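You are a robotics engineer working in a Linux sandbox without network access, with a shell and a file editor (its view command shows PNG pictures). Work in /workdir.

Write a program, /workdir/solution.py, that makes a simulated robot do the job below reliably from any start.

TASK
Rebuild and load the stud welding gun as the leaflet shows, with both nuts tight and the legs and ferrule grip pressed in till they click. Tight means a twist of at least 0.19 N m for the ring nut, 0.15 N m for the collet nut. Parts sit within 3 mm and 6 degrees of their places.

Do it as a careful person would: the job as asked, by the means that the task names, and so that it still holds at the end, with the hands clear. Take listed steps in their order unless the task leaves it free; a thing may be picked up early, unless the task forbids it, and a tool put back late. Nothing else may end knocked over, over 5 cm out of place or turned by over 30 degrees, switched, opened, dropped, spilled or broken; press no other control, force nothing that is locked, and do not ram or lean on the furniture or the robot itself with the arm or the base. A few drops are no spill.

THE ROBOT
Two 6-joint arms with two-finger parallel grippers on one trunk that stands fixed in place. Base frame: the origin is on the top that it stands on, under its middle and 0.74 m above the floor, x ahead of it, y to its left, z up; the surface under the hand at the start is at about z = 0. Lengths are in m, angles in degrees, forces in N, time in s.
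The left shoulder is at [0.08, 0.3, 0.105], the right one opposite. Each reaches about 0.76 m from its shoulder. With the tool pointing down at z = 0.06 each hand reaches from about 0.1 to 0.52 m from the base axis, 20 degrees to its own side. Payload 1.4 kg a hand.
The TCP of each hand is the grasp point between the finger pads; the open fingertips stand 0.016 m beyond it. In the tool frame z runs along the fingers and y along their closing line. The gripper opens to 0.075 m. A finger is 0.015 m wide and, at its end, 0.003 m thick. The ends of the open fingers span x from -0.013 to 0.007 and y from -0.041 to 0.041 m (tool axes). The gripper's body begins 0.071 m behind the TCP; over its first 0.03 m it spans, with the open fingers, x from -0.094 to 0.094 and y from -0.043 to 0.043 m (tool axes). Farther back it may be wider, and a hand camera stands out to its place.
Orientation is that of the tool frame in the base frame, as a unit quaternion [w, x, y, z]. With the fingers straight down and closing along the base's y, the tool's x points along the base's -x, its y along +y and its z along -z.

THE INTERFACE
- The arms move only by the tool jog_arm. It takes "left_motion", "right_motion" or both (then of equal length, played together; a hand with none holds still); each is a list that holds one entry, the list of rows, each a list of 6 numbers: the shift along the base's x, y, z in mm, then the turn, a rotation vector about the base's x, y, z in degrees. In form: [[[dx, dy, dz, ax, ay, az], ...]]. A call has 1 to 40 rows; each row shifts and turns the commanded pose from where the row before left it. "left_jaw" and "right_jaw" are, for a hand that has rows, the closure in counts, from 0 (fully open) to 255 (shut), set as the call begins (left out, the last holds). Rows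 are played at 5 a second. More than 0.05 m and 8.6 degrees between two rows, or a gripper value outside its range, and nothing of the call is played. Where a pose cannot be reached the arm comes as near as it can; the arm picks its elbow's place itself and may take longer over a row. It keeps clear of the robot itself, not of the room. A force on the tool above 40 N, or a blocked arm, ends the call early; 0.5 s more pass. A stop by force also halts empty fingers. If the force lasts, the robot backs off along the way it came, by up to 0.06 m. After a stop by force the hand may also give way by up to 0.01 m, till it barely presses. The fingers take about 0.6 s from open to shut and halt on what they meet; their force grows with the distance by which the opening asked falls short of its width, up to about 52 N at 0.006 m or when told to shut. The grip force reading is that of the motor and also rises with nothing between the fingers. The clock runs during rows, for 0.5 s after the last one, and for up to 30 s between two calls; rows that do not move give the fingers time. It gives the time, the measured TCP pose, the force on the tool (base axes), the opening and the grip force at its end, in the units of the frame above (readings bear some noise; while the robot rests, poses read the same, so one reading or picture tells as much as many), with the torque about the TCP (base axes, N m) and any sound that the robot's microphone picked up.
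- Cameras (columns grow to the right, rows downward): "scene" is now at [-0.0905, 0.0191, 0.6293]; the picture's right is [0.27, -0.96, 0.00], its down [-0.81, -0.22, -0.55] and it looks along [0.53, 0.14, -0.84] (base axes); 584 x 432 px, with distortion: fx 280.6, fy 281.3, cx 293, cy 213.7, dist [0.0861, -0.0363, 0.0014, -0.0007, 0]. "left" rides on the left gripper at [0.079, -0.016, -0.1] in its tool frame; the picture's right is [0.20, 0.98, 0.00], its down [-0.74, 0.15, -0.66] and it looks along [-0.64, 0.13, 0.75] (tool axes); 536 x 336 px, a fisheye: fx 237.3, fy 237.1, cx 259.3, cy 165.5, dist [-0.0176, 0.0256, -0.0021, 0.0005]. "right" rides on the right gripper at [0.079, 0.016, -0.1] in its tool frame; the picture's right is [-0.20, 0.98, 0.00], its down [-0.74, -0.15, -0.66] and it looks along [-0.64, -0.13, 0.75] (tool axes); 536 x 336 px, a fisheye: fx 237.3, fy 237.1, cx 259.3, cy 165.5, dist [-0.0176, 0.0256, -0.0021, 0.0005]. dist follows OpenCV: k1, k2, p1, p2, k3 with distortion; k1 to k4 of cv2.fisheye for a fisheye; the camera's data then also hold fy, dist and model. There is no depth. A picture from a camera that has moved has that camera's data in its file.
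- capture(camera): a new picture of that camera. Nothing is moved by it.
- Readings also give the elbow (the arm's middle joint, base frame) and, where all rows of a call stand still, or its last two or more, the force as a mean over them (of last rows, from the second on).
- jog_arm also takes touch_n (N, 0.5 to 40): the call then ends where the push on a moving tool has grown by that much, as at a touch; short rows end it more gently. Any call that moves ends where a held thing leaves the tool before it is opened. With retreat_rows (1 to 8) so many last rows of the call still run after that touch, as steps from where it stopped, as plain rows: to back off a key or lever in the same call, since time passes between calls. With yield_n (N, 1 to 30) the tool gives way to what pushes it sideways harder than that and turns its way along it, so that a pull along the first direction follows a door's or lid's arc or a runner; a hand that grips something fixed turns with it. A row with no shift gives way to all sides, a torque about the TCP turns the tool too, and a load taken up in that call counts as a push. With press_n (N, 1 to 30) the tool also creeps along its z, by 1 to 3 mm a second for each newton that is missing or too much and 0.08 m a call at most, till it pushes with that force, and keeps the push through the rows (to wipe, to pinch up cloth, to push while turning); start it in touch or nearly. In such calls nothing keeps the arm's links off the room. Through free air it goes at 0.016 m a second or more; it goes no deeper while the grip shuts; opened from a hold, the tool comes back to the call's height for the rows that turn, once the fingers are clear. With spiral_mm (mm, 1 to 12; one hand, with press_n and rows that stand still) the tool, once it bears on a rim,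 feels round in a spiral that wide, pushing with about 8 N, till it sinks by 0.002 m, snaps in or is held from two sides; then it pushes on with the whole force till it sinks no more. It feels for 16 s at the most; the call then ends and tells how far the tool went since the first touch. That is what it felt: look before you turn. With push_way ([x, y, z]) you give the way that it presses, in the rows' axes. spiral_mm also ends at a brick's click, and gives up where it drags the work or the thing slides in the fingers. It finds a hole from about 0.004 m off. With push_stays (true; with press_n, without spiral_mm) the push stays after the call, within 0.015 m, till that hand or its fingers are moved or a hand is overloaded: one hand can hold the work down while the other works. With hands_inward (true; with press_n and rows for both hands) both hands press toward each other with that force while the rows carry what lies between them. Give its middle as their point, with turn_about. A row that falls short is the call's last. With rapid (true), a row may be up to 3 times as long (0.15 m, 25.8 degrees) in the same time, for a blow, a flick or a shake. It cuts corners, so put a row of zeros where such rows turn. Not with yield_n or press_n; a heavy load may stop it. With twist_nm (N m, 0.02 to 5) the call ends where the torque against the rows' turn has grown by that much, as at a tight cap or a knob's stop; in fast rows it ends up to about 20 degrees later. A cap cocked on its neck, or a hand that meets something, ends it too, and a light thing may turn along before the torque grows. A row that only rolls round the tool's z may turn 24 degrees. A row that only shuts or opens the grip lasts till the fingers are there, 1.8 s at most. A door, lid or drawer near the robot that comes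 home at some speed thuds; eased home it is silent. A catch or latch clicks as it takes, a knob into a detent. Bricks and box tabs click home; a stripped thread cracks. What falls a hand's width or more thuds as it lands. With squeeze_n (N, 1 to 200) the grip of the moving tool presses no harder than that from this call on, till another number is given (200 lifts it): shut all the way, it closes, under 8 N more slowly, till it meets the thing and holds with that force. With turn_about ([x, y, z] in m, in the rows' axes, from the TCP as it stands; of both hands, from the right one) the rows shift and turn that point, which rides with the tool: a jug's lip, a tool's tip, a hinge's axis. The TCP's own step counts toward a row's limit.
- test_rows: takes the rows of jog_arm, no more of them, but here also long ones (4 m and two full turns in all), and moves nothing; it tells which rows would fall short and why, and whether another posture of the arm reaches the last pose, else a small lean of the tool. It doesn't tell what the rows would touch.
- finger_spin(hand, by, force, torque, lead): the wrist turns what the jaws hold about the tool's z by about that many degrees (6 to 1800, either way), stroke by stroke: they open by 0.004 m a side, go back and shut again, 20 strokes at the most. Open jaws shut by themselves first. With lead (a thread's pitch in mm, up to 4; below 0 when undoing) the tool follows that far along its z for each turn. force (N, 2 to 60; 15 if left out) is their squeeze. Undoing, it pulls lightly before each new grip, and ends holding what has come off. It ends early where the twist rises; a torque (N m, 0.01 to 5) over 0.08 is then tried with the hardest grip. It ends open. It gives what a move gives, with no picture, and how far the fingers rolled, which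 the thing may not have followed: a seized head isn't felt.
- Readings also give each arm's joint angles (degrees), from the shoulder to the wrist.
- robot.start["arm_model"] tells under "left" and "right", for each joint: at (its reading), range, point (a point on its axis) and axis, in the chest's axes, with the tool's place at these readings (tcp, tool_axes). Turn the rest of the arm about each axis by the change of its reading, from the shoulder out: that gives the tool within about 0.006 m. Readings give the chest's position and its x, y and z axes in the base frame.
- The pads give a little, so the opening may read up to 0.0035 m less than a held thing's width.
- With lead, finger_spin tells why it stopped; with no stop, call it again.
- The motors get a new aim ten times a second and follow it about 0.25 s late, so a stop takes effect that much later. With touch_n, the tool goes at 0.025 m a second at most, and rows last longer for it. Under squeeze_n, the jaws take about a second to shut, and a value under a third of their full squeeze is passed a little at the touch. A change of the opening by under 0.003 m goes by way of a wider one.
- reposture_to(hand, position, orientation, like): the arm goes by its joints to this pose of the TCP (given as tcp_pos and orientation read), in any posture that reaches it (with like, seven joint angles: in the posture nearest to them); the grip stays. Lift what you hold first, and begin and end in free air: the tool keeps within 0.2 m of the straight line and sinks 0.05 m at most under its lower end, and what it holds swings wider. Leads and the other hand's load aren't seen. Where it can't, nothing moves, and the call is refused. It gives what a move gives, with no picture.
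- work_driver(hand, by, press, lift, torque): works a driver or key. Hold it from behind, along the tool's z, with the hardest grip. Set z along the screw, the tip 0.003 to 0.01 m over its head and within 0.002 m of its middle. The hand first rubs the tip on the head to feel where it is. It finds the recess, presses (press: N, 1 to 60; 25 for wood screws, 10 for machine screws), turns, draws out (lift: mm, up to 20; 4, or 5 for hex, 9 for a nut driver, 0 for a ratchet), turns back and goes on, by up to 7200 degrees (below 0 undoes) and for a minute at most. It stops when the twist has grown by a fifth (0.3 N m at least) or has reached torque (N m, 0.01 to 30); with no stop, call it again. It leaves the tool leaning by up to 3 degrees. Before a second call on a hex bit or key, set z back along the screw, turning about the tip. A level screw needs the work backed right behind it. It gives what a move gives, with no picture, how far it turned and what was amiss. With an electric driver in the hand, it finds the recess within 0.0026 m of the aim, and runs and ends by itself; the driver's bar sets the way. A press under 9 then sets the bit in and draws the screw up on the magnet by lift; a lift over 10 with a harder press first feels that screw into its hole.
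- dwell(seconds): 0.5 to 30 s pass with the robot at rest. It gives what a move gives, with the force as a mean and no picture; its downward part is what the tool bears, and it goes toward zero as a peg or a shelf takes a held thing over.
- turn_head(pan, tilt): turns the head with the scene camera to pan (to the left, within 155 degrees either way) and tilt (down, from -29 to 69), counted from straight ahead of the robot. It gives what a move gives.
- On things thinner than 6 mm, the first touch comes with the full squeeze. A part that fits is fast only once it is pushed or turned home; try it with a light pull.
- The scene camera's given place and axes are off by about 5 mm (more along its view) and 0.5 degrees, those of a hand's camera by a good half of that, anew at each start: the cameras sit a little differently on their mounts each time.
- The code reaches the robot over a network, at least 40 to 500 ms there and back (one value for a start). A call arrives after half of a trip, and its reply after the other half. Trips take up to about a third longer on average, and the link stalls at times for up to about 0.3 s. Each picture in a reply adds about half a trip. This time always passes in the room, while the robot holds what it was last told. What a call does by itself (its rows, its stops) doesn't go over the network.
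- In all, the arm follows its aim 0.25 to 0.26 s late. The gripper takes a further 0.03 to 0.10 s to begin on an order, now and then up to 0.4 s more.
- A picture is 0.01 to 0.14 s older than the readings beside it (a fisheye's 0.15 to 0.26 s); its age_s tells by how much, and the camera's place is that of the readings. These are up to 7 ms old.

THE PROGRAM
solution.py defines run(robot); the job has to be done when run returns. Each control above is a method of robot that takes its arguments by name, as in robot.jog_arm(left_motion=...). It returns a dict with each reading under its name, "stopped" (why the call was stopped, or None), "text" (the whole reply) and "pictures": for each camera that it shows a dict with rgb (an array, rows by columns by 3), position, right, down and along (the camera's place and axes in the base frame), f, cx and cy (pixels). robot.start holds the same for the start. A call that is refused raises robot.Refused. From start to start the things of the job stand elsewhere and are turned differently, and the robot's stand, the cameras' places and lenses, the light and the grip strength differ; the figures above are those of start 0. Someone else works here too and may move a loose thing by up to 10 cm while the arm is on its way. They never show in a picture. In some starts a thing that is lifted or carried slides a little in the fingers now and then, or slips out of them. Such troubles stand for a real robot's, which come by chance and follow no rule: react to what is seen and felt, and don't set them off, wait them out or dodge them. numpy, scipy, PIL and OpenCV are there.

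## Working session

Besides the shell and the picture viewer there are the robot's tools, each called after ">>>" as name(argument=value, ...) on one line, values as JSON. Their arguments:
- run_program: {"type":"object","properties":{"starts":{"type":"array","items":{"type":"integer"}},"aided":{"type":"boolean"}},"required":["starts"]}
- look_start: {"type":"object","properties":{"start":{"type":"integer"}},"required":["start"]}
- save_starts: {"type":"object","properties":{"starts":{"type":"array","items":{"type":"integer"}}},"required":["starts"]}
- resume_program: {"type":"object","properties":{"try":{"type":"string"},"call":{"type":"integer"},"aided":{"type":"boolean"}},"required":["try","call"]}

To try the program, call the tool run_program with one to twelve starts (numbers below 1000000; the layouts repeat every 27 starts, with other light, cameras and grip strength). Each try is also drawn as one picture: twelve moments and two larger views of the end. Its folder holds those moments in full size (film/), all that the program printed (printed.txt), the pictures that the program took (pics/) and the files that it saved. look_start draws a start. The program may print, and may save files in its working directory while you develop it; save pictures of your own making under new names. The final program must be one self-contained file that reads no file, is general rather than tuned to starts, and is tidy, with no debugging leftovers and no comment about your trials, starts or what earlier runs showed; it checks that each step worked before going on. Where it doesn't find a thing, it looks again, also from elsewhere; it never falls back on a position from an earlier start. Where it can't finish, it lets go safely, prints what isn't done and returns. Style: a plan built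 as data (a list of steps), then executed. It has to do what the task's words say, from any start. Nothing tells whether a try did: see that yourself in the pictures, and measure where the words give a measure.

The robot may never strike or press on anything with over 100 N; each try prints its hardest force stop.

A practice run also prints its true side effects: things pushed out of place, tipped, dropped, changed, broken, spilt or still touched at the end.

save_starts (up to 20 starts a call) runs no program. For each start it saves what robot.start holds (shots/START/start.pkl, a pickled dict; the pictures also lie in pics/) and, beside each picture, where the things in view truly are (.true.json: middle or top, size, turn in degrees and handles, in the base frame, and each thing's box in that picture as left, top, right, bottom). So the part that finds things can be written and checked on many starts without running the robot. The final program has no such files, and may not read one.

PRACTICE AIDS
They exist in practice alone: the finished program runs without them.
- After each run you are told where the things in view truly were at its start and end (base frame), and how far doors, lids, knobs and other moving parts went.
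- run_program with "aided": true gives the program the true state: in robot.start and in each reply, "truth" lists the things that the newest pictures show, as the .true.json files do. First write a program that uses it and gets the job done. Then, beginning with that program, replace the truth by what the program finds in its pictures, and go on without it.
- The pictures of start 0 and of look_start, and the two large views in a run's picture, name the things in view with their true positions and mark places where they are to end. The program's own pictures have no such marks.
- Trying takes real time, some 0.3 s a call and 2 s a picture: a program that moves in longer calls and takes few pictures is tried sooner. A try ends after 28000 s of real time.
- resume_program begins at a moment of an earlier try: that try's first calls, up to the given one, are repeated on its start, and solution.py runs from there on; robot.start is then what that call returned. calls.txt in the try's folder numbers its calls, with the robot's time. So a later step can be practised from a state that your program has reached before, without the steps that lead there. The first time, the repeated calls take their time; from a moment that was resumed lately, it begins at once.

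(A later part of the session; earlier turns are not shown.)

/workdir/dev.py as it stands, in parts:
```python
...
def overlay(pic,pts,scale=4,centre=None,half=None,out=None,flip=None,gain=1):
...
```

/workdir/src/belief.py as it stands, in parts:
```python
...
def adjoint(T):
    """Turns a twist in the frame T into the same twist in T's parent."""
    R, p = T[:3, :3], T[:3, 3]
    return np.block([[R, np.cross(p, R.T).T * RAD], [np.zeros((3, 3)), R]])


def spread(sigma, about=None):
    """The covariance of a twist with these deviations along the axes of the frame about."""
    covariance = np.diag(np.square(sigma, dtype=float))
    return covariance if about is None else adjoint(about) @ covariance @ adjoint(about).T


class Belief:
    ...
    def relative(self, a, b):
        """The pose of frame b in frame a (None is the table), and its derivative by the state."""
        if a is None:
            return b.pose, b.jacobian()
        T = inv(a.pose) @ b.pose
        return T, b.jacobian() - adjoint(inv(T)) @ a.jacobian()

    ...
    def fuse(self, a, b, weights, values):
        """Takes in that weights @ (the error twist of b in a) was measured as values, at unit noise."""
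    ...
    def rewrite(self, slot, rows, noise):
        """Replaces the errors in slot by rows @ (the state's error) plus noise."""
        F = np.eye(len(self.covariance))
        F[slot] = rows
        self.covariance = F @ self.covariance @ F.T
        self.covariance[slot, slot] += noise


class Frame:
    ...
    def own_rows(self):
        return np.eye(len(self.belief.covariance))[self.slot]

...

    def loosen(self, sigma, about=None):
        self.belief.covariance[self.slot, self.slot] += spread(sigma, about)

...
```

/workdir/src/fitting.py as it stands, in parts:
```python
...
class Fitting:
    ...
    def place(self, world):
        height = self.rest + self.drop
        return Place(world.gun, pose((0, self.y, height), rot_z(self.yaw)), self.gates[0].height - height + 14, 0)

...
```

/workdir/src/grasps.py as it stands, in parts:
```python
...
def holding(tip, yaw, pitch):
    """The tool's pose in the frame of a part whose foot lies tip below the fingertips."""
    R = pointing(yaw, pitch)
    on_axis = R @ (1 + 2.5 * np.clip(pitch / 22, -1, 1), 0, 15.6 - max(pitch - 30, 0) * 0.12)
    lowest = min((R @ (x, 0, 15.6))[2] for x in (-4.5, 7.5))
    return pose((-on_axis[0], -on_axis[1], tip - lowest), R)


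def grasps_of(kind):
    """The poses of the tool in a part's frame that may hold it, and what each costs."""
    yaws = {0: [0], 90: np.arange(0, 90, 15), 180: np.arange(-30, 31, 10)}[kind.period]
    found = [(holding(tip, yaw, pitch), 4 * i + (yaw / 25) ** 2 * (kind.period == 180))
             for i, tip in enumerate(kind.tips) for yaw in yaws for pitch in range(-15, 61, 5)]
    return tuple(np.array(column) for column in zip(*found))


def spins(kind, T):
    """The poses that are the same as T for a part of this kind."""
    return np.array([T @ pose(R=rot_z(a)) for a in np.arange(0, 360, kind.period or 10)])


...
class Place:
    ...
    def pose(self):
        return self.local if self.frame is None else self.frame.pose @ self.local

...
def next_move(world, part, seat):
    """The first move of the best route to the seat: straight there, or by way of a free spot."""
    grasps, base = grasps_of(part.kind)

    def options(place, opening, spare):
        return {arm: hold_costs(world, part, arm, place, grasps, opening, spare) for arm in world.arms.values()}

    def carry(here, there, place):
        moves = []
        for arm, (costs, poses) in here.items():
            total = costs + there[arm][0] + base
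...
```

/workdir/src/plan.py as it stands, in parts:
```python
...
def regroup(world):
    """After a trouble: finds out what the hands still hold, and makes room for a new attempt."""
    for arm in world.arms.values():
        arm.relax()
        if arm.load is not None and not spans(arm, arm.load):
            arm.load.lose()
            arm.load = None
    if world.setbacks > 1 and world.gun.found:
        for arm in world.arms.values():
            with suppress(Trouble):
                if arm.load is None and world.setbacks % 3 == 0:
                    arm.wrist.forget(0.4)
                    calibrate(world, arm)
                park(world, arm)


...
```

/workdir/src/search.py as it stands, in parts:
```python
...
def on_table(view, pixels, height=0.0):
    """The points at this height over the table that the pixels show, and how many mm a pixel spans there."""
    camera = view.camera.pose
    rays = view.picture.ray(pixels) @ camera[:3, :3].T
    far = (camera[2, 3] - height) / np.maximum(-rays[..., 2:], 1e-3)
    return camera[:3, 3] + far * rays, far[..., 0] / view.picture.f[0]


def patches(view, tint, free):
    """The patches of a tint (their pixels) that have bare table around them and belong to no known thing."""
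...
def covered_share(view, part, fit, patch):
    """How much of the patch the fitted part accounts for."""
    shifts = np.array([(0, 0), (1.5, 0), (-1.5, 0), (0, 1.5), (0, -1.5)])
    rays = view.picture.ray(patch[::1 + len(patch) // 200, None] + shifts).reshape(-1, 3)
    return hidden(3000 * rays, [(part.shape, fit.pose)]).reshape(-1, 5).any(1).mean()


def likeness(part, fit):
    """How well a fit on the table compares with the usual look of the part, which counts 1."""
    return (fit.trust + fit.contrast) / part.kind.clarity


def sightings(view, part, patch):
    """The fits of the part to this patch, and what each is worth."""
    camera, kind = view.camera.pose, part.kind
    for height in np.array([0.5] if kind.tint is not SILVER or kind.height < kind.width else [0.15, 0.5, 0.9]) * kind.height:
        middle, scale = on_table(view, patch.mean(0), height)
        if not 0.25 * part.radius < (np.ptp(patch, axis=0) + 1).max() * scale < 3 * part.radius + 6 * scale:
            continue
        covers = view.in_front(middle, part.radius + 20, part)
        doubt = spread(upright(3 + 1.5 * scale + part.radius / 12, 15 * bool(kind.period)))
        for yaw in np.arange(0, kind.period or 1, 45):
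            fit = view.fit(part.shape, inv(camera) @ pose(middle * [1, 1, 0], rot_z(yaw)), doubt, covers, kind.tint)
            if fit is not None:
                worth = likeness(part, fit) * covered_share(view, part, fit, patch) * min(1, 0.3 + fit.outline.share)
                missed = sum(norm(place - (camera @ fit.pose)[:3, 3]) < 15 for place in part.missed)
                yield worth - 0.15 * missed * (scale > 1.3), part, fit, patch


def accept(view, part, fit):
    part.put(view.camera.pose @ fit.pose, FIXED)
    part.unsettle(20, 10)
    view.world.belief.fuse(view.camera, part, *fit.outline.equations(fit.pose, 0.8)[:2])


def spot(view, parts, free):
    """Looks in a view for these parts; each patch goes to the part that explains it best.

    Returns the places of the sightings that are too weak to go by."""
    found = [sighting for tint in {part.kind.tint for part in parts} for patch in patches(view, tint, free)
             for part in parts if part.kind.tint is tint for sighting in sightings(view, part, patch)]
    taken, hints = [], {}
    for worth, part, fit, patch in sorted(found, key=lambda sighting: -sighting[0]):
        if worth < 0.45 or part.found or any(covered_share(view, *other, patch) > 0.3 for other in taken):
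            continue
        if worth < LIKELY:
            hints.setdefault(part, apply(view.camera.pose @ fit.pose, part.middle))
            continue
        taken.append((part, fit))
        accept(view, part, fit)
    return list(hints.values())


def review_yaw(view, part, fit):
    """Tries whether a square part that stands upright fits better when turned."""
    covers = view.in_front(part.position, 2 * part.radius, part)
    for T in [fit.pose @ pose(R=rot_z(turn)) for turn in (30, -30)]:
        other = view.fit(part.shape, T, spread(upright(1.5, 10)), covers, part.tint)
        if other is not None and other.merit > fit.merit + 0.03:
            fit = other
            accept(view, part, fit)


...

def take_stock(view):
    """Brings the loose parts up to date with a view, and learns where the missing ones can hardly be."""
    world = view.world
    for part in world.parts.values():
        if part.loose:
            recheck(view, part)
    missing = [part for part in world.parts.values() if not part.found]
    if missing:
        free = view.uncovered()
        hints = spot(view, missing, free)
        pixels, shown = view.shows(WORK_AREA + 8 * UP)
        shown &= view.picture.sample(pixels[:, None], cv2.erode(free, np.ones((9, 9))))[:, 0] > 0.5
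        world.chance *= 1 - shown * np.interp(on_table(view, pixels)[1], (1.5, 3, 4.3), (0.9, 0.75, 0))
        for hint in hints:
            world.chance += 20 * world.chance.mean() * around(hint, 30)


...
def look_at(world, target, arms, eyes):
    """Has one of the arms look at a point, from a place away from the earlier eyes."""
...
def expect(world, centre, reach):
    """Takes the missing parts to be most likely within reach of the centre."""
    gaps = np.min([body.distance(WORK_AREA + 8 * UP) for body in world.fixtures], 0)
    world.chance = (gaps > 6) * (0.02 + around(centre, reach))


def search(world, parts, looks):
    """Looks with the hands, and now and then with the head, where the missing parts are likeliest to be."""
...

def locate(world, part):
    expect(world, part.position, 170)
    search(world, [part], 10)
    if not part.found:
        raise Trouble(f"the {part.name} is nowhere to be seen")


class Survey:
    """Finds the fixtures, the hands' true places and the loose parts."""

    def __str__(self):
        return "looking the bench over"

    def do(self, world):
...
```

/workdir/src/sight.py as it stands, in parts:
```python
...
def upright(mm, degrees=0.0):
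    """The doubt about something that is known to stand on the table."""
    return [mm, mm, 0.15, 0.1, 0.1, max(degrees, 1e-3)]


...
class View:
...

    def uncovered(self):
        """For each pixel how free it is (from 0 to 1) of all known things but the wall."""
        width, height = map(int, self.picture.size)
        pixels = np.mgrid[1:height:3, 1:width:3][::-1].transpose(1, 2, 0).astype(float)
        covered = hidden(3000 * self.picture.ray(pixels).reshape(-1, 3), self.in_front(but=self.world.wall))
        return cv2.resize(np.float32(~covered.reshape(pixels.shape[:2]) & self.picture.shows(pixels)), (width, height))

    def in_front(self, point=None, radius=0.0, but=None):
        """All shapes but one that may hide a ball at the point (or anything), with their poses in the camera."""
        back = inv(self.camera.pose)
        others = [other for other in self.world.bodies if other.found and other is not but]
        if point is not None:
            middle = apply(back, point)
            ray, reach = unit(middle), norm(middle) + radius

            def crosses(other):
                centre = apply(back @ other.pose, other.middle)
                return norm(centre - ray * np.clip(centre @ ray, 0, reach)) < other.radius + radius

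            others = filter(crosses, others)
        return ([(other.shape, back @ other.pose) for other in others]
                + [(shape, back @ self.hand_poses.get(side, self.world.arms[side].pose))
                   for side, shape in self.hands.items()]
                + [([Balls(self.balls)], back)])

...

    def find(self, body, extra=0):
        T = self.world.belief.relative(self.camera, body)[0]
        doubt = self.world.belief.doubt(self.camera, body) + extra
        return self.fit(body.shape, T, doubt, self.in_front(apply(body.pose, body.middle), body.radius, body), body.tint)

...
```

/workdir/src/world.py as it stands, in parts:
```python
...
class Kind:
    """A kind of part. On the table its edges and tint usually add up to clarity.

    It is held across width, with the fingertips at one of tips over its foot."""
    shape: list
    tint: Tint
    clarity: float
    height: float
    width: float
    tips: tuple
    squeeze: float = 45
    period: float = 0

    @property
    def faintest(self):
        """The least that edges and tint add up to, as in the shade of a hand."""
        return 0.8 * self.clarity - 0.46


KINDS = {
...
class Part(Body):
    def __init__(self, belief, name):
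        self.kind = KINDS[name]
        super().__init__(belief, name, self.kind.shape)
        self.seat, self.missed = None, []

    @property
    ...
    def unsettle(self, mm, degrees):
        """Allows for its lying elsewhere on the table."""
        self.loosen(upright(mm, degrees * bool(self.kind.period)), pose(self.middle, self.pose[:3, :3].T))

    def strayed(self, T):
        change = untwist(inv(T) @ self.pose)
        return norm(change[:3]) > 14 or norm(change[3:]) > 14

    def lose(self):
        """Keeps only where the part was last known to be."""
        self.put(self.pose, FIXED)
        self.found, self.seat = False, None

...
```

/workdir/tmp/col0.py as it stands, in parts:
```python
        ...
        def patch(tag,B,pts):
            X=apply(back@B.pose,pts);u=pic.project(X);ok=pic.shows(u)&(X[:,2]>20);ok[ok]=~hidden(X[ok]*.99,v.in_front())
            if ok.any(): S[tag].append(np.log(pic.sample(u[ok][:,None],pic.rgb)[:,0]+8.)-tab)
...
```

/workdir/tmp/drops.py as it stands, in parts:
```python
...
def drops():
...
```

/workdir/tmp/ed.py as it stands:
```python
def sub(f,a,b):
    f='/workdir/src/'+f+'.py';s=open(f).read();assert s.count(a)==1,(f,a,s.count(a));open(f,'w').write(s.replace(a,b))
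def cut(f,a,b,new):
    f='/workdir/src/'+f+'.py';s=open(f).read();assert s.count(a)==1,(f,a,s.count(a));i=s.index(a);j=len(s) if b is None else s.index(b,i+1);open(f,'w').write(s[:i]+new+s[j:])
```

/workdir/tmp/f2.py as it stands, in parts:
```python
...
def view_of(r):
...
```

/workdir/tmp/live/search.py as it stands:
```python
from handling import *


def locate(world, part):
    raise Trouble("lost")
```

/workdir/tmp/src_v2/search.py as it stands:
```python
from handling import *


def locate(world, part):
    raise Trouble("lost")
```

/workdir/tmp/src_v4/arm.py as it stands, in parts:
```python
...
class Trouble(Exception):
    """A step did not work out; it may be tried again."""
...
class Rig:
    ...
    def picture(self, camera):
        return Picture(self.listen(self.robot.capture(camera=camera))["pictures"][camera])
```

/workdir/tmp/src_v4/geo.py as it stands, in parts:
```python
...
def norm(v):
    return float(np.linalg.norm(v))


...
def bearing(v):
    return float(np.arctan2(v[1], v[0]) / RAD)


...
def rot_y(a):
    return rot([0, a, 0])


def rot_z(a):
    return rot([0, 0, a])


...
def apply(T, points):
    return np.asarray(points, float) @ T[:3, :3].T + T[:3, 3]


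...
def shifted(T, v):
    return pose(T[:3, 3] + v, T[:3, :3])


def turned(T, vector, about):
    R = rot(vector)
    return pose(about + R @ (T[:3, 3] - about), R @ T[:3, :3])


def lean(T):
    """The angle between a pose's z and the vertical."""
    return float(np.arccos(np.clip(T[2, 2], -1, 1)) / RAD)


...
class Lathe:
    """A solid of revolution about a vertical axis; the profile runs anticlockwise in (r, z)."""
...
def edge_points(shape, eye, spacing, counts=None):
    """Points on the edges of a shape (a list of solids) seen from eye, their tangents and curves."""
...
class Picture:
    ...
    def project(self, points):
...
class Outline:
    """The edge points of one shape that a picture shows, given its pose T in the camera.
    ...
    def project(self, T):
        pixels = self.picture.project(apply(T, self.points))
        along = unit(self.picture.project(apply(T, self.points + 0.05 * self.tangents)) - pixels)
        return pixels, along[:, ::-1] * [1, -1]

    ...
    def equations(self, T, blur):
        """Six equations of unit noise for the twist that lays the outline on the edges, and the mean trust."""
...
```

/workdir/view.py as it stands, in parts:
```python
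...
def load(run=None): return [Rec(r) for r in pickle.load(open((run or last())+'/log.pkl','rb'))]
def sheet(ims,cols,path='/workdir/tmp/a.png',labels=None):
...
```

View /workdir/tmp/a.png

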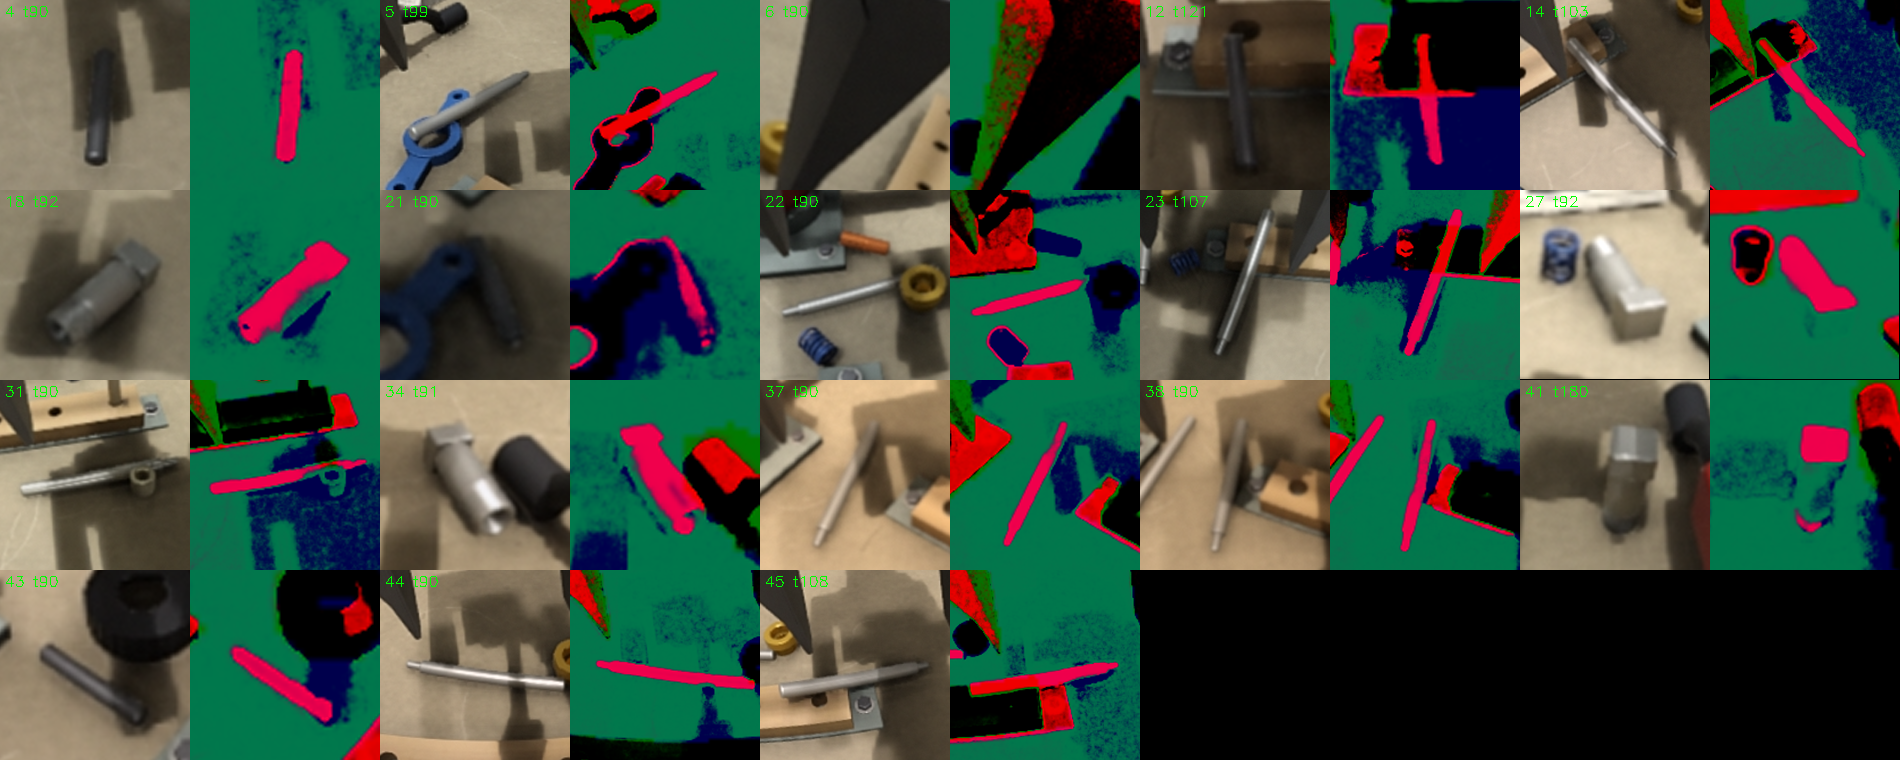

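```bash
cd /workdir && cat > tmp/q.py <<'E'
from drops import *
ims=[];labels=[]
for k,(n,t,g) in enumerate(drops()):
    if not any(x in n for x in ('weld','stud collet','plate','grip')) or len(g)<2 or t['tilt']<5: continue
    for r in g[1:3]:
        w,v=view_of(r);c=np.array(t['centre'])*1000;u=v.picture.project(apply(inv(v.camera.pose),c));half=max(20,(w.parts[n].radius+6)*237/norm(c-v.camera.position))
        im=overlay(v.picture,[],centre=u,half=half,out=230);ims.append(np.uint8((im*(230/np.percentile(im,99))).clip(0,255)));labels.append('%d t%d y%d'%(k,t['tilt'],t['yaw']))
sheet(ims,8,'/workdir/tmp/a.png',labels=labels)
E
./py tmp/q.py
```

```text
(no output)
```

View /workdir/tmp/a.png

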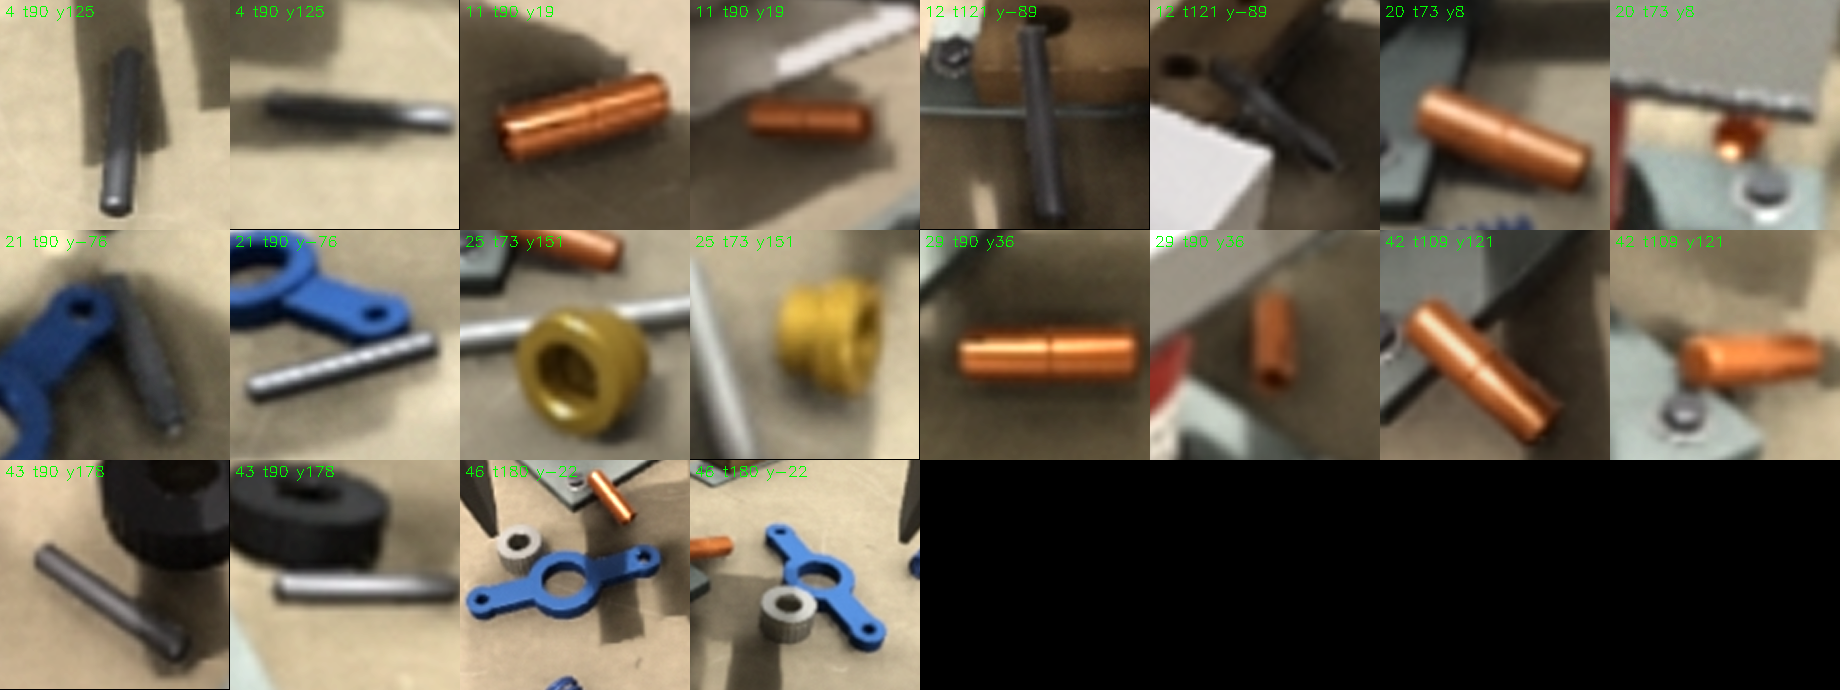

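```bash
cd /workdir && cat > tmp/q.py <<'E'
from drops import *
ims=[]
for run in ('035_start114','035_start117','035_start127'):
  L=pickle.load(open('/workdir/runs/%s/log.pkl'%run,'rb'))
  for n in ('stud collet','long weld stud'):
    rs=[r for r in L if r['tag']==n and r['cam']!='scene' and any(f[0]==n for f in r['fits'])]
    for r in (rs[1],):
        w,v=view_of(r);b=w.parts[n];T=[f[4] for f in r['fits'] if f[0]==n][-1];o=Outline(v.picture,b.shape,T);u=o.project(T)[0]
        im=overlay(v.picture,[u[::2]],centre=u.mean(0),half=(22,48),out=300,gain=1.6);ims.append(im)
sheet(ims,6,'/workdir/tmp/a.png')
E
./py tmp/q.py
```

```text
(no output)
```

View /workdir/tmp/a.png

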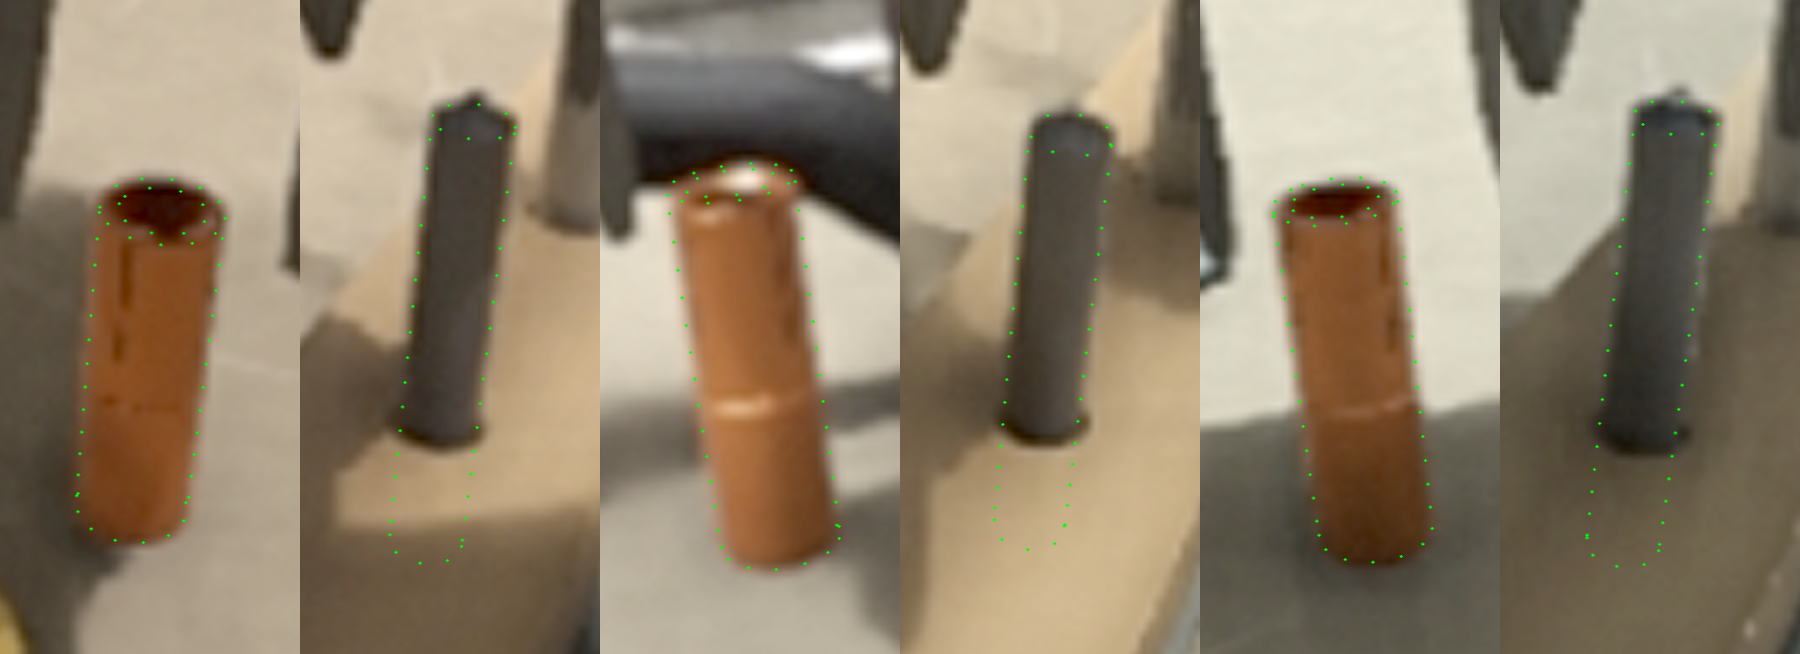

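```bash
cd /workdir && cat > tmp/q.py <<'E'
from f2 import *
V=[]
for r in R:
    if r['tag']=='stud collet' and r['X'][2]>35:
        w,v=view_of(r);b=w.parts['stud collet'];V.append((v,inv(v.camera.pose)@b.pose,v.in_front(b.position,60,b)))
def sc(shape):
    f=[v.fit(shape,T,spread([.5,.5,.3,.3,.3,0]),c) for v,T,c in V];return np.mean([x.trust for x in f])
for z in (15,16,17,18,19,20): print(z,[round(sc([Lathe([(3.8,.7),(r0,.7),(r0,z),(r1,37.3),(3.8,37.3)])]),3) for r0,r1 in ((5.7,5.7),(5.7,5.3),(5.9,5.3),(5.9,5.0),(6.1,5.2))])
print(sc(COLLET))
E
./py tmp/q.py
```

```text
Traceback (most recent call last):
  File "/workdir/tmp/q.py", line 8, in <module>
    for z in (15,16,17,18,19,20): print(z,[round(sc([Lathe([(3.8,.7),(r0,.7),(r0,z),(r1,37.3),(3.8,37.3)])]),3) for r0,r1 in ((5.7,5.7),(5.7,5.3),(5.9,5.3),(5.9,5.0),(6.1,5.2))])
                                                 ~~^^^^^^^^^^^^^^^^^^^^^^^^^^^^^^^^^^^^^^^^^^^^^^^^^^^^^^^^^
  File "/workdir/tmp/q.py", line 7, in sc
    f=[v.fit(shape,T,spread([.5,.5,.3,.3,.3,0]),c) for v,T,c in V];return np.mean([x.trust for x in f])
                                                                                   ^^^^^^^
AttributeError: 'NoneType' object has no attribute 'trust'
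```

```bash
cd /workdir && sed -i 's/for x in f\])/for x in f if x])/' tmp/q.py && ./py tmp/q.py | sed 's/np.float64//g'
```

```text
15 [(0.654), (0.648), (0.642), (0.635), (0.611)]
16 [(0.659), (0.654), (0.65), (0.644), (0.622)]
17 [(0.673), (0.668), (0.66), (0.658), (0.632)]
18 [(0.67), (0.661), (0.655), (0.647), (0.624)]
19 [(0.671), (0.667), (0.662), (0.656), (0.628)]
20 [(0.669), (0.658), (0.654), (0.648), (0.617)]
0.6981605346124992
```

```bash
cd /workdir && cat > tmp/e1.py <<'E'
from ed import *
sub('belief','''    def loosen(self, sigma''','''    def reframe(self, T):
        """Takes in that it lies at T in its own former frame."""
        self.local = self.local @ T
        self.belief.rewrite(self.slot, adjoint(inv(T)) @ self.own_rows(), 0)

    def loosen(self, sigma''')
sub('world','''        self.seat, self.missed = None, []
''','''        self.seat, self.missed, self.fallen = None, [], False
''')
sub('world','''    @property
    def tint(self):''','''    @property
    def lying(self):
        return lean(self.pose) > 45

    @property
    def tint(self):''')
sub('world','''        self.loosen(upright(mm, degrees * bool(self.kind.period)), pose(self.middle, self.pose[:3, :3].T))
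''','''        self.loosen(upright(mm, degrees * bool(self.kind.period or self.lying)), pose(self.middle, self.pose[:3, :3].T))

    def ground(self):
        """Takes in that those ends of a fallen part that are next to the table rest on it."""
        half = self.kind.width / 2
        ends = [(half * x, half * y, 0) for x, y in ((1, 0), (0, 1), (-1, 0), (0, -1))]
        for end in [(0, 0, 0), (0, 0, self.kind.height)] if self.lying else ends:
            gap, up = apply(self.pose, end)[2] - half * self.lying, self.pose[2, :3]
            if abs(gap) < 3.2:
                self.belief.fuse(None, self, np.array([[*up, *np.cross(end, up) * RAD]]) / 0.3, np.array([-gap / 0.3]))
''')
sub('sight','''    def find(self, body, extra=0):
        T = self.world.belief.relative(self.camera, body)[0]
        doubt = self.world.belief.doubt(self.camera, body) + extra
''','''    def find(self, body, extra=0, change=np.eye(4)):
        """Fits a body where it is believed to be, or after a change of its pose, with extra doubt."""
        T, back = self.world.belief.relative(self.camera, body)[0] @ change, adjoint(inv(change))
        doubt = back @ self.world.belief.doubt(self.camera, body) @ back.T + extra
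''')
cut('search','def sightings(view','def spot(view','''def guesses(view, part, patch):
    """Poses of the part that might explain a patch, each with its doubt."""
    kind, radius = part.kind, part.radius
    middle, scale = on_table(view, patch.mean(0), kind.width / 2)
    if not 0.25 * radius < (np.ptp(patch, axis=0) + 1).max() * scale < 3 * radius + 6 * scale:
        return
    off, lifted = 3 + 1.5 * scale + radius / 12, part.fallen * np.array([0, 0, 3, 4, 4, 0])
    for share in [0.5] if kind.tint is not SILVER or kind.height < kind.width else [0.15, 0.5, 0.9]:
        foot = on_table(view, patch.mean(0), share * kind.height)[0] * [1, 1, 0]
        for yaw in np.arange(0, kind.period or 1, 45):
            yield pose(foot, rot_z(yaw)), spread(upright(off, 15 * bool(kind.period)) + lifted)
    if part.fallen and kind.period != 180:
        slender = kind.height > 3 * kind.width
        along = np.linalg.svd(on_table(view, patch, kind.width / 2)[0] - middle, full_matrices=False)[2][0]
        doubt = [2 + radius / 15, 1 + 1.5 * scale + 2 * (not slender), off + radius / 6, 5 if slender else 15, 9, 0]
        for yaw in bearing(along) + np.arange(0, 360, 180 if slender else 45):
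            yield pose(middle, rot_z(yaw) @ rot_y(90)) @ pose(-part.middle), spread(doubt, pose(part.middle))


def sightings(view, part, patch):
    """The fits of the part to this patch, and what each is worth."""
    camera, scale = view.camera.pose, on_table(view, patch.mean(0))[1]
    for T, doubt in guesses(view, part, patch):
        covers = view.in_front(apply(T, part.middle), part.radius + 20, part)
        fit = view.fit(part.shape, inv(camera) @ T, doubt, covers, part.kind.tint)
        if fit is not None:
            worth = likeness(part, fit) * covered_share(view, part, fit, patch) * min(1, 0.3 + fit.outline.share)
            missed = sum(norm(place - (camera @ fit.pose)[:3, 3]) < 15 for place in part.missed)
            yield worth - 0.15 * missed * (scale > 1.3), part, fit, patch


''')
sub('search','''        accept(view, part, fit)
    return list(hints.values())
''','''        part.put(view.camera.pose @ fit.pose, FIXED)
        part.unsettle(20, 10)
        part.loosen(part.fallen * np.array([0, 0, 3 + part.radius / 8, 9, 9, 0]), pose(part.middle, part.pose[:3, :3].T))
        view.world.belief.fuse(view.camera, part, *fit.outline.equations(fit.pose, 0.8)[:2])
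    return list(hints.values())
''')
cut('search','def review_yaw','def take_stock','''def reconsider(view, part, fit):
    """Turns a lying part end for end, or a square one about its axis, where that fits better than fit."""
    if part.lying:
        changes, doubt = [turned(np.eye(4), (180, 0, 0), part.middle)], [0, 0.5, 3, 0, 0, 0]
    else:
        changes, doubt = [pose(R=rot_z(turn)) for turn in (30, -30) if part.kind.period == 90], upright(0.5, 10)
    options = [(view.find(part, spread(doubt), change), change) for change in changes]
    other, change = max([option for option in options if option[0]], key=lambda option: option[0].merit, default=(fit, None))
    if other.merit < fit.merit + 0.03:
        return fit
    part.reframe(change)
    part.loosen(doubt)
    return other


def recheck(view, part):
    """Measures a loose part again, or gives it up where the view shows plainly that it is not there."""
    fit = view.find(part)
    if fit is None or fit.outline.share < 0.6 or norm(fit.pose[:3, 3]) / view.picture.f[0] > 2.2:
        return
    if fit.trust + max(fit.contrast, 0) > part.kind.faintest:
        fit = reconsider(view, part, fit)
        view.world.belief.fuse(view.camera, part, fit.weights, fit.values)
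    elif fit.outline.share > 0.85:
        part.missed.append(part.position)
        part.lose()


''')
sub('search','''def locate(world, part):
    expect(world, part.position, 170)
    search(world, [part], 10)
    if not part.found:
        raise Trouble(f"the {part.name} is nowhere to be seen")
''','''def locate(world, part):
    """Finds a lost part; one that may have fallen is then looked at from several sides."""
    expect(world, part.position, 170)
    search(world, [part], 10)
    eyes = []
    while part.fallen and part.found and len(eyes) < 3:
        take_stock(look_at(world, apply(part.pose, part.middle), world.arms.values(), eyes))
    if not part.found:
        part.fallen = True
        raise Trouble(f"the {part.name} is nowhere to be seen")
    if part.fallen:
        part.ground()
''')
sub('plan','''            arm.load.lose()
            arm.load = None''','''            arm.load.lose()
            arm.load.fallen, arm.load = True, None''')
cut('grasps','def grasps_of','def spins','''def shallow(tool, kind):
    """Draws a grasp back till the fingertips clear the table that the part lies on."""
    deepest = apply(tool, [(-4.5, 0, 15.6), (7.5, 0, 15.6)])[:, 0].max()
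    return shifted(tool, (min(kind.width / 2 - 0.7 - deepest, 0), 0, 0))


def grasps_of(part):
    """The poses of the tool in a part's frame that may hold it, and what each costs."""
    kind = part.kind
    if part.lying:
        found = [(shallow(holding(tip + more, 0, pitch), kind), more + (80 - pitch) / kind.width)
                 for tip in kind.tips for more in (0, 3) for pitch in range(45, 81, 5)]
    else:
        yaws = {0: [0], 90: np.arange(0, 90, 15), 180: np.arange(-30, 31, 10)}[kind.period]
        found = [(holding(tip, yaw, pitch), 4 * i + (yaw / 25) ** 2 * (kind.period == 180))
                 for i, tip in enumerate(kind.tips) for yaw in yaws for pitch in range(-15, 61, 5)]
    return tuple(np.array(column) for column in zip(*found))


''')
sub('grasps','grasps_of(part.kind)','grasps_of(part)')
E
./py tmp/e1.py && cat > tmp/dt.py <<'E'
from drops import *
import time
ok=0;tot=0
for k,(n,t,g) in enumerate(drops()):
    if k%2!=int(sys.argv[1]) or (len(sys.argv)>2 and str(k) not in sys.argv[2:]): continue
    c=np.array(t['centre'])*1000;out='';state=None;t0=time.time()
    for r in g[:3]:
        w,v=view_of(r);p=w.parts[n];p.fallen=True;w.chance=np.ones(len(WORK_AREA))
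        if r['cam']!='scene': w.arms[r['cam']].wrist.loosen([1,1,1,.2,.2,.2])
        for b in w.bodies: 
            if b.found: w.belief.rewrite(b.slot,0,spread(FIXED))
        for a in w.arms.values(): w.belief.rewrite(a.wrist.offset_slot,0,np.eye(9)*1e-4)
        for cam in w.cameras.values(): w.belief.rewrite(cam.slot,0,spread([.5,.5,.5,.1,.1,.1]))
        if state: p.put(state[0],FIXED);w.belief.covariance[p.slot,p.slot]=state[1];recheck(v,p)
        if not p.found: spot(v,[p],v.uncovered())
        state=(p.pose,w.belief.covariance[p.slot,p.slot].copy()) if p.found else None
        out+=' | '+('%.0f,%.0f t%.0f'%(norm((apply(p.pose,p.middle)-c)[:2]),apply(p.pose,p.middle)[2]-c[2],lean(p.pose)) if p.found else '-')
    if p.found: p.ground();out+=' => %.0f,%.0f t%.0f'%(norm((apply(p.pose,p.middle)-c)[:2]),apply(p.pose,p.middle)[2]-c[2],lean(p.pose))
    print(k,n.split()[-1],'T%d'%t['tilt'],out)
E
(./py tmp/dt.py 0 > tmp/o0 & ./py tmp/dt.py 1 > tmp/o1; wait); sort -n tmp/o0 tmp/o1
```

```text
0 spring T0  | 4,-3 t105 | 3,-3 t75 | 2,-0 t105 => 3,0 t105
1 piston T0  | 23,-23 t108 | 24,-31 t111 | 24,-31 t112 => 24,-31 t112
2 nut T0  | 2,-0 t0 | 1,-1 t1 | 2,-0 t0 => 2,-0 t0
3 collet T0  | 3,-1 t0 | 4,3 t1 | 3,1 t1 => 3,-0 t1
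4 stud T90  | 6,1 t98 | 6,2 t91 | 4,2 t91 => 4,-0 t90
5 leg T99  | - | 2,-6 t95 | 6,0 t99 => 6,2 t99
6 leg T90  | 5,-4 t91 | 5,-4 t91 | 5,-4 t91 => 4,-0 t90
7 plate T0  | 4,-1 t3 | 2,-4 t0 | 3,-3 t0 => 3,-1 t0
8 grip T0  | 5,0 t1 | 4,-2 t1 | 5,-1 t1 => 5,-0 t0
9 spring T90  | 2,-1 t84 | 2,-2 t93 | 2,-0 t91 => 2,-0 t90
10 nut T10  | 3,-6 t8 | 2,-2 t8 | 1,-2 t9 => 1,-2 t8
11 collet T90  | - | - | 2,0 t94 => 6,-0 t90
12 stud T121  | 5,-12 t94 | 2,-7 t67 | 2,-3 t64 => 2,-2 t64
13 leg T0  | - | - | -
14 leg T103  | 14,-15 t86 | 7,2 t99 | 8,2 t78 => 8,1 t78
15 plate T0  | 4,2 t3 | 3,0 t1 | 3,-0 t1 => 3,-1 t1
16 grip T0  | 4,-1 t5 | 5,-0 t2 | 4,-1 t2 => 4,-0 t1
17 spring T90  | 8,-1 t92 | 6,-2 t95 | 7,-1 t90 => 7,-0 t90
18 piston T92  | 5,-4 t84 | 4,-5 t95 | 7,-3 t93 => 6,-1 t91
19 nut T0  | 6,-1 t0 | 7,3 t1 | 6,2 t0 => 6,0 t0
20 collet T73  | 7,-4 t88 | 11,2 t79 | 10,1 t78 => 9,-1 t77
21 stud T90  | - | - | 8,-1 t91 => 9,-0 t90
22 leg T90  | 395,-2 t83 | 395,-2 t83 | 395,-2 t83 => 395,-2 t83
23 leg T107  | 466,-17 t84 | 466,-17 t84 | 466,-17 t84 => 466,-17 t84
24 plate T0  | 9,7 t3 | 7,-1 t1 | 6,-2 t1 => 6,-1 t1
25 grip T73  | 3,1 t94 | 9,1 t86 | 8,1 t94 => 8,1 t93
26 spring T0  | 3,-3 t67 | 4,-6 t69 | 5,-7 t71 => 5,-6 t71
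27 piston T92  | - | 8,-5 t90 | 4,-2 t90 => 4,-1 t90
28 nut T0  | 3,-0 t2 | 3,0 t1 | 4,-1 t0 => 4,-0 t0
29 collet T90  | 4,1 t95 | 7,6 t87 | 5,3 t87 => 5,-0 t90
30 stud T0  | - | 20,-18 t2 | 5,-2 t1 => 5,-2 t1
31 leg T90  | 3,-3 t92 | 8,-12 t89 | 4,-8 t90 => 4,-8 t90
32 plate T0  | - | 5,-4 t0 | 6,-4 t0 => 6,-1 t0
33 spring T90  | 5,0 t84 | 5,-6 t100 | 3,-3 t98 => 4,-0 t92
34 piston T91  | 23,19 t5 | 4,-4 t94 | 4,-4 t94 => 4,-3 t94
35 nut T0  | 4,-1 t2 | 4,-1 t0 | 4,-2 t0 => 5,-0 t0
36 collet T0  | 8,-13 t98 | 8,-13 t98 | -
37 leg T90  | 3,-3 t85 | 4,0 t87 | 4,-1 t88 => 4,-0 t90
38 leg T90  | 3,-3 t91 | 6,1 t90 | 6,1 t90 => 6,-0 t90
39 grip T0  | 7,-3 t4 | 6,-3 t1 | 6,-2 t1 => 7,-0 t0
40 spring T90  | 6,-1 t90 | 7,-0 t90 | 7,-2 t90 => 7,-0 t90
41 piston T180  | 660,-20 t88 | 660,-20 t88 | 660,-20 t88 => 661,-20 t90
42 collet T109  | 3,-7 t84 | 8,1 t70 | 7,0 t72 => 7,-0 t72
43 stud T90  | 8,2 t89 | 7,-1 t87 | 8,-0 t89 => 7,-0 t90
44 leg T90  | 11,0 t93 | 8,-10 t97 | 9,-9 t97 => 9,-8 t98
45 leg T108  | 137,-17 t89 | 140,-23 t80 | 134,-27 t99 => 134,-25 t99
46 plate T180  | 8,-2 t1 | 9,0 t1 | 8,-1 t1 => 8,-1 t0
47 grip T0  | 14,-2 t7 | 13,-1 t1 | 12,-2 t1 => 12,-0 t1
```

```bash
cd /workdir && cat > tmp/e1.py <<'E'
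from ed import *
cut('world','    def ground(self):','    def strayed','''    def feet(self, T):
        """The points of the part that are lowest at T, toward each of four sides."""
        points = edge_points(self.shape, inv(T)[:3, 3], 1.5)[0]
        return points[(apply(T, points) @ [(0.1, -0.1, 0, 0), (0, 0, 0.1, -0.1), (1, 1, 1, 1)]).argmin(0)]

    def ground(self):
        """Takes in that those feet of a fallen part that are next to the table rest on it."""
        for foot in sorted(self.feet(self.pose), key=lambda foot: apply(self.pose, foot)[2]):
            gap, up = apply(self.pose, foot)[2] - 0.3, self.pose[2, :3]
            if gap < 3:
                self.belief.fuse(None, self, np.array([[*up, *np.cross(foot, up) * RAD]]) / 0.4, np.array([-gap / 0.4]))

''')
sub('search','''            missed = sum(norm(place - (camera @ fit.pose)[:3, 3]) < 15 for place in part.missed)
            yield worth - 0.15 * missed * (scale > 1.3), part, fit, patch
''','''            T = camera @ fit.pose
            missed = sum(norm(place - T[:3, 3]) < 15 for place in part.missed)
            lift = apply(T, part.feet(T))[:, 2].min()
            yield worth - 0.15 * missed * (scale > 1.3) - max(-lift - 2, (lift - 3) / 3, 0) / 30, part, fit, patch
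''')
sub('search','''    if fit.trust + max(fit.contrast, 0) > part.kind.faintest:
''','''    if part.fallen and outdone(view, part, fit):
        part.lose()
    elif fit.trust + max(fit.contrast, 0) > part.kind.faintest:
''')
sub('search','''def recheck(view, part):''','''def outdone(view, part, fit):
    """Tells whether the part fits much better in another posture or at another place."""
    return any(sighting[0] > max(likeness(part, fit) + 0.1, LIKELY)
               for patch in patches(view, part.kind.tint, view.uncovered(part)) for sighting in sightings(view, part, patch))


def recheck(view, part):''')
sub('sight','''    def uncovered(self):
        """For each pixel how free it is (from 0 to 1) of all known things but the wall."""''','''    def uncovered(self, *but):
        """For each pixel how free it is (from 0 to 1) of all known things but these and the wall."""''')
sub('sight','''self.in_front(but=self.world.wall))''','''self.in_front(None, 0, self.world.wall, *but))''')
sub('sight','''    def in_front(self, point=None, radius=0.0, but=None):
        """All shapes but one that''','''    def in_front(self, point=None, radius=0.0, *but):
        """All shapes but these that''')
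sub('sight','other is not but]','other not in but]')
E
./py tmp/e1.py; sed -i 's/^        if state: p.put/        if not state: p.found=False\n        if state: p.put/' tmp/dt.py; K="0 1 5 6 9 11 12 14 17 18 20 21 25 26 27 30 31 33 34 36 42 44";(./py tmp/dt.py 0 $K > tmp/o0 & ./py tmp/dt.py 1 $K > tmp/o1; wait); sort -n tmp/o0 tmp/o1
```

```text
0 spring T0  | 4,-3 t105 | 7,-6 t1 | 3,-3 t2 => 3,-1 t1
1 piston T0  | 1,-3 t2 | 3,2 t4 | 108,-11 t104 => 113,-13 t104
5 leg T99  | - | 2,-6 t95 | 6,0 t99 => 6,-0 t99
6 leg T90  | 5,-4 t91 | 5,-4 t91 | 5,-4 t91 => 4,0 t90
9 spring T90  | 2,-1 t84 | 2,-2 t93 | 2,-0 t91 => 2,-0 t90
11 collet T90  | - | - | 2,0 t94 => 6,0 t91
12 stud T121  | 5,-12 t94 | 2,-7 t67 | 2,-3 t64 => 2,-2 t64
14 leg T103  | 14,-15 t86 | 7,2 t99 | 8,2 t78 => 8,1 t78
17 spring T90  | 8,-1 t92 | 6,-2 t95 | 7,-1 t90 => 7,-0 t90
18 piston T92  | 5,-4 t84 | 5,-3 t92 | 7,-1 t91 => 7,-0 t91
20 collet T73  | 7,-4 t88 | 11,2 t79 | 10,1 t78 => 9,-1 t77
21 stud T90  | - | - | 8,-1 t90 => 9,-0 t90
25 grip T73  | 3,1 t94 | 6,-2 t71 | 8,-2 t72 => 8,0 t72
26 spring T0  | 3,-3 t67 | 6,-3 t6 | 4,-5 t92 => 2,-2 t90
27 piston T92  | - | - | -
30 stud T0  | - | 20,-18 t2 | 5,-2 t1 => 5,-2 t1
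31 leg T90  | 3,-3 t92 | 8,-12 t89 | 4,-8 t90 => 1,0 t90
33 spring T90  | 5,0 t84 | 5,-6 t100 | 3,-3 t98 => 4,1 t98
34 piston T91  | 23,19 t5 | 4,-4 t94 | 4,-4 t94 => 3,-0 t92
36 collet T0  | 8,-13 t98 | 8,-13 t98 | 6,-5 t3 => 3,-1 t2
42 collet T109  | 3,-7 t84 | 8,1 t70 | 7,0 t72 => 7,-1 t72
44 leg T90  | 11,0 t93 | 8,-10 t97 | 20,-8 t91 => 16,0 t90
```

```bash
cd /workdir && cat > tmp/q.py <<'E'
from drops import *
import search as S
D=drops();ims=[];labels=[]
for k,j in (1,2),(26,1),(26,2),(27,1),(27,2),(44,2),(14,2),(11,1),(21,1),(18,1):
    n,t,g=D[k];r=g[j];w,v=view_of(r);p=w.parts[n];p.fallen=True
    found=sorted([s for pa in patches(v,p.kind.tint,v.uncovered()) for s in sightings(v,p,pa)],key=lambda s:-s[0]);c=np.array(t['centre'])*1000
    u=v.picture.project(apply(inv(v.camera.pose),c));half=max(25,(w.parts[n].radius+12)*237/norm(c-v.camera.position))
    print(k,j,[(round(float(s[0]),2),round(s[2].trust,2),round(s[2].contrast,2),round(lean(v.camera.pose@s[2].pose)),round(apply(v.camera.pose@s[2].pose,p.middle)[2])) for s in found[:4]])
    pts=[s[2].outline.project(s[2].pose)[0] for s in found[:1]]
    ims.append(overlay(v.picture,pts,centre=pts[0].mean(0) if pts else u,half=half,out=300,gain=1.4));labels.append(str(k))
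sheet(ims,5,'/workdir/tmp/a.png',labels=labels)
E
./py tmp/q.py
```

```text
1 2 [(1.04, 0.63, 0.52, 103, 16), (1.01, 0.49, 0.55, 85, 9), (0.77, 0.56, 0.54, 94, 5), (0.77, 0.51, 0.58, 85, 7)]
26 1 [(0.92, 0.77, 0.51, 4, 9), (0.88, 0.76, 0.48, 92, 8), (0.85, 0.71, 0.47, 97, 8), (0.73, 0.63, 0.41, 84, 7)]
26 2 [(1.14, 0.88, 0.71, 92, 8), (1.07, 0.84, 0.66, 2, 10), (1.05, 0.84, 0.64, 94, 8), (1.04, 0.82, 0.63, 83, 9)]
27 1 [(0.69, 0.52, 0.33, 89, 5), (0.49, 0.26, 0.32, 88, 7), (0.2, 0.2, 0.16, 6, 29), (0.1, 0.26, 0.02, 2, 33)]
27 2 [(0.46, 0.39, 0.25, 104, 11), (0.36, 0.31, 0.1, 93, 7), (0.14, 0.31, -0.06, 2, 30), (0.05, 0.19, -0.06, 5, 26)]
44 2 [(1.18, 0.53, 0.65, 89, 3), (0.82, 0.52, 0.59, 96, 3), (0.4, 0.39, 0.07, 91, 4), (0.31, 0.36, 0.13, 89, 7)]
14 2 [(0.88, 0.47, 0.61, 89, 3), (0.82, 0.55, 0.56, 94, 3), (0.13, 0.45, 0.27, 83, -1), (0.06, 0.25, 0.06, 2, 57)]
11 1 []
21 1 [(0.66, 0.42, 0.4, 85, 3), (0.66, 0.41, 0.42, 95, 3), (0.43, 0.31, 0.3, 12, 24), (0.31, 0.56, 0.25, 77, 4)]
18 1 [(0.95, 0.54, 0.43, 92, 7), (0.67, 0.4, 0.41, 84, 7), (0.58, 0.4, 0.37, 21, 25), (0.19, 0.28, 0.07, 5, 29)]
```

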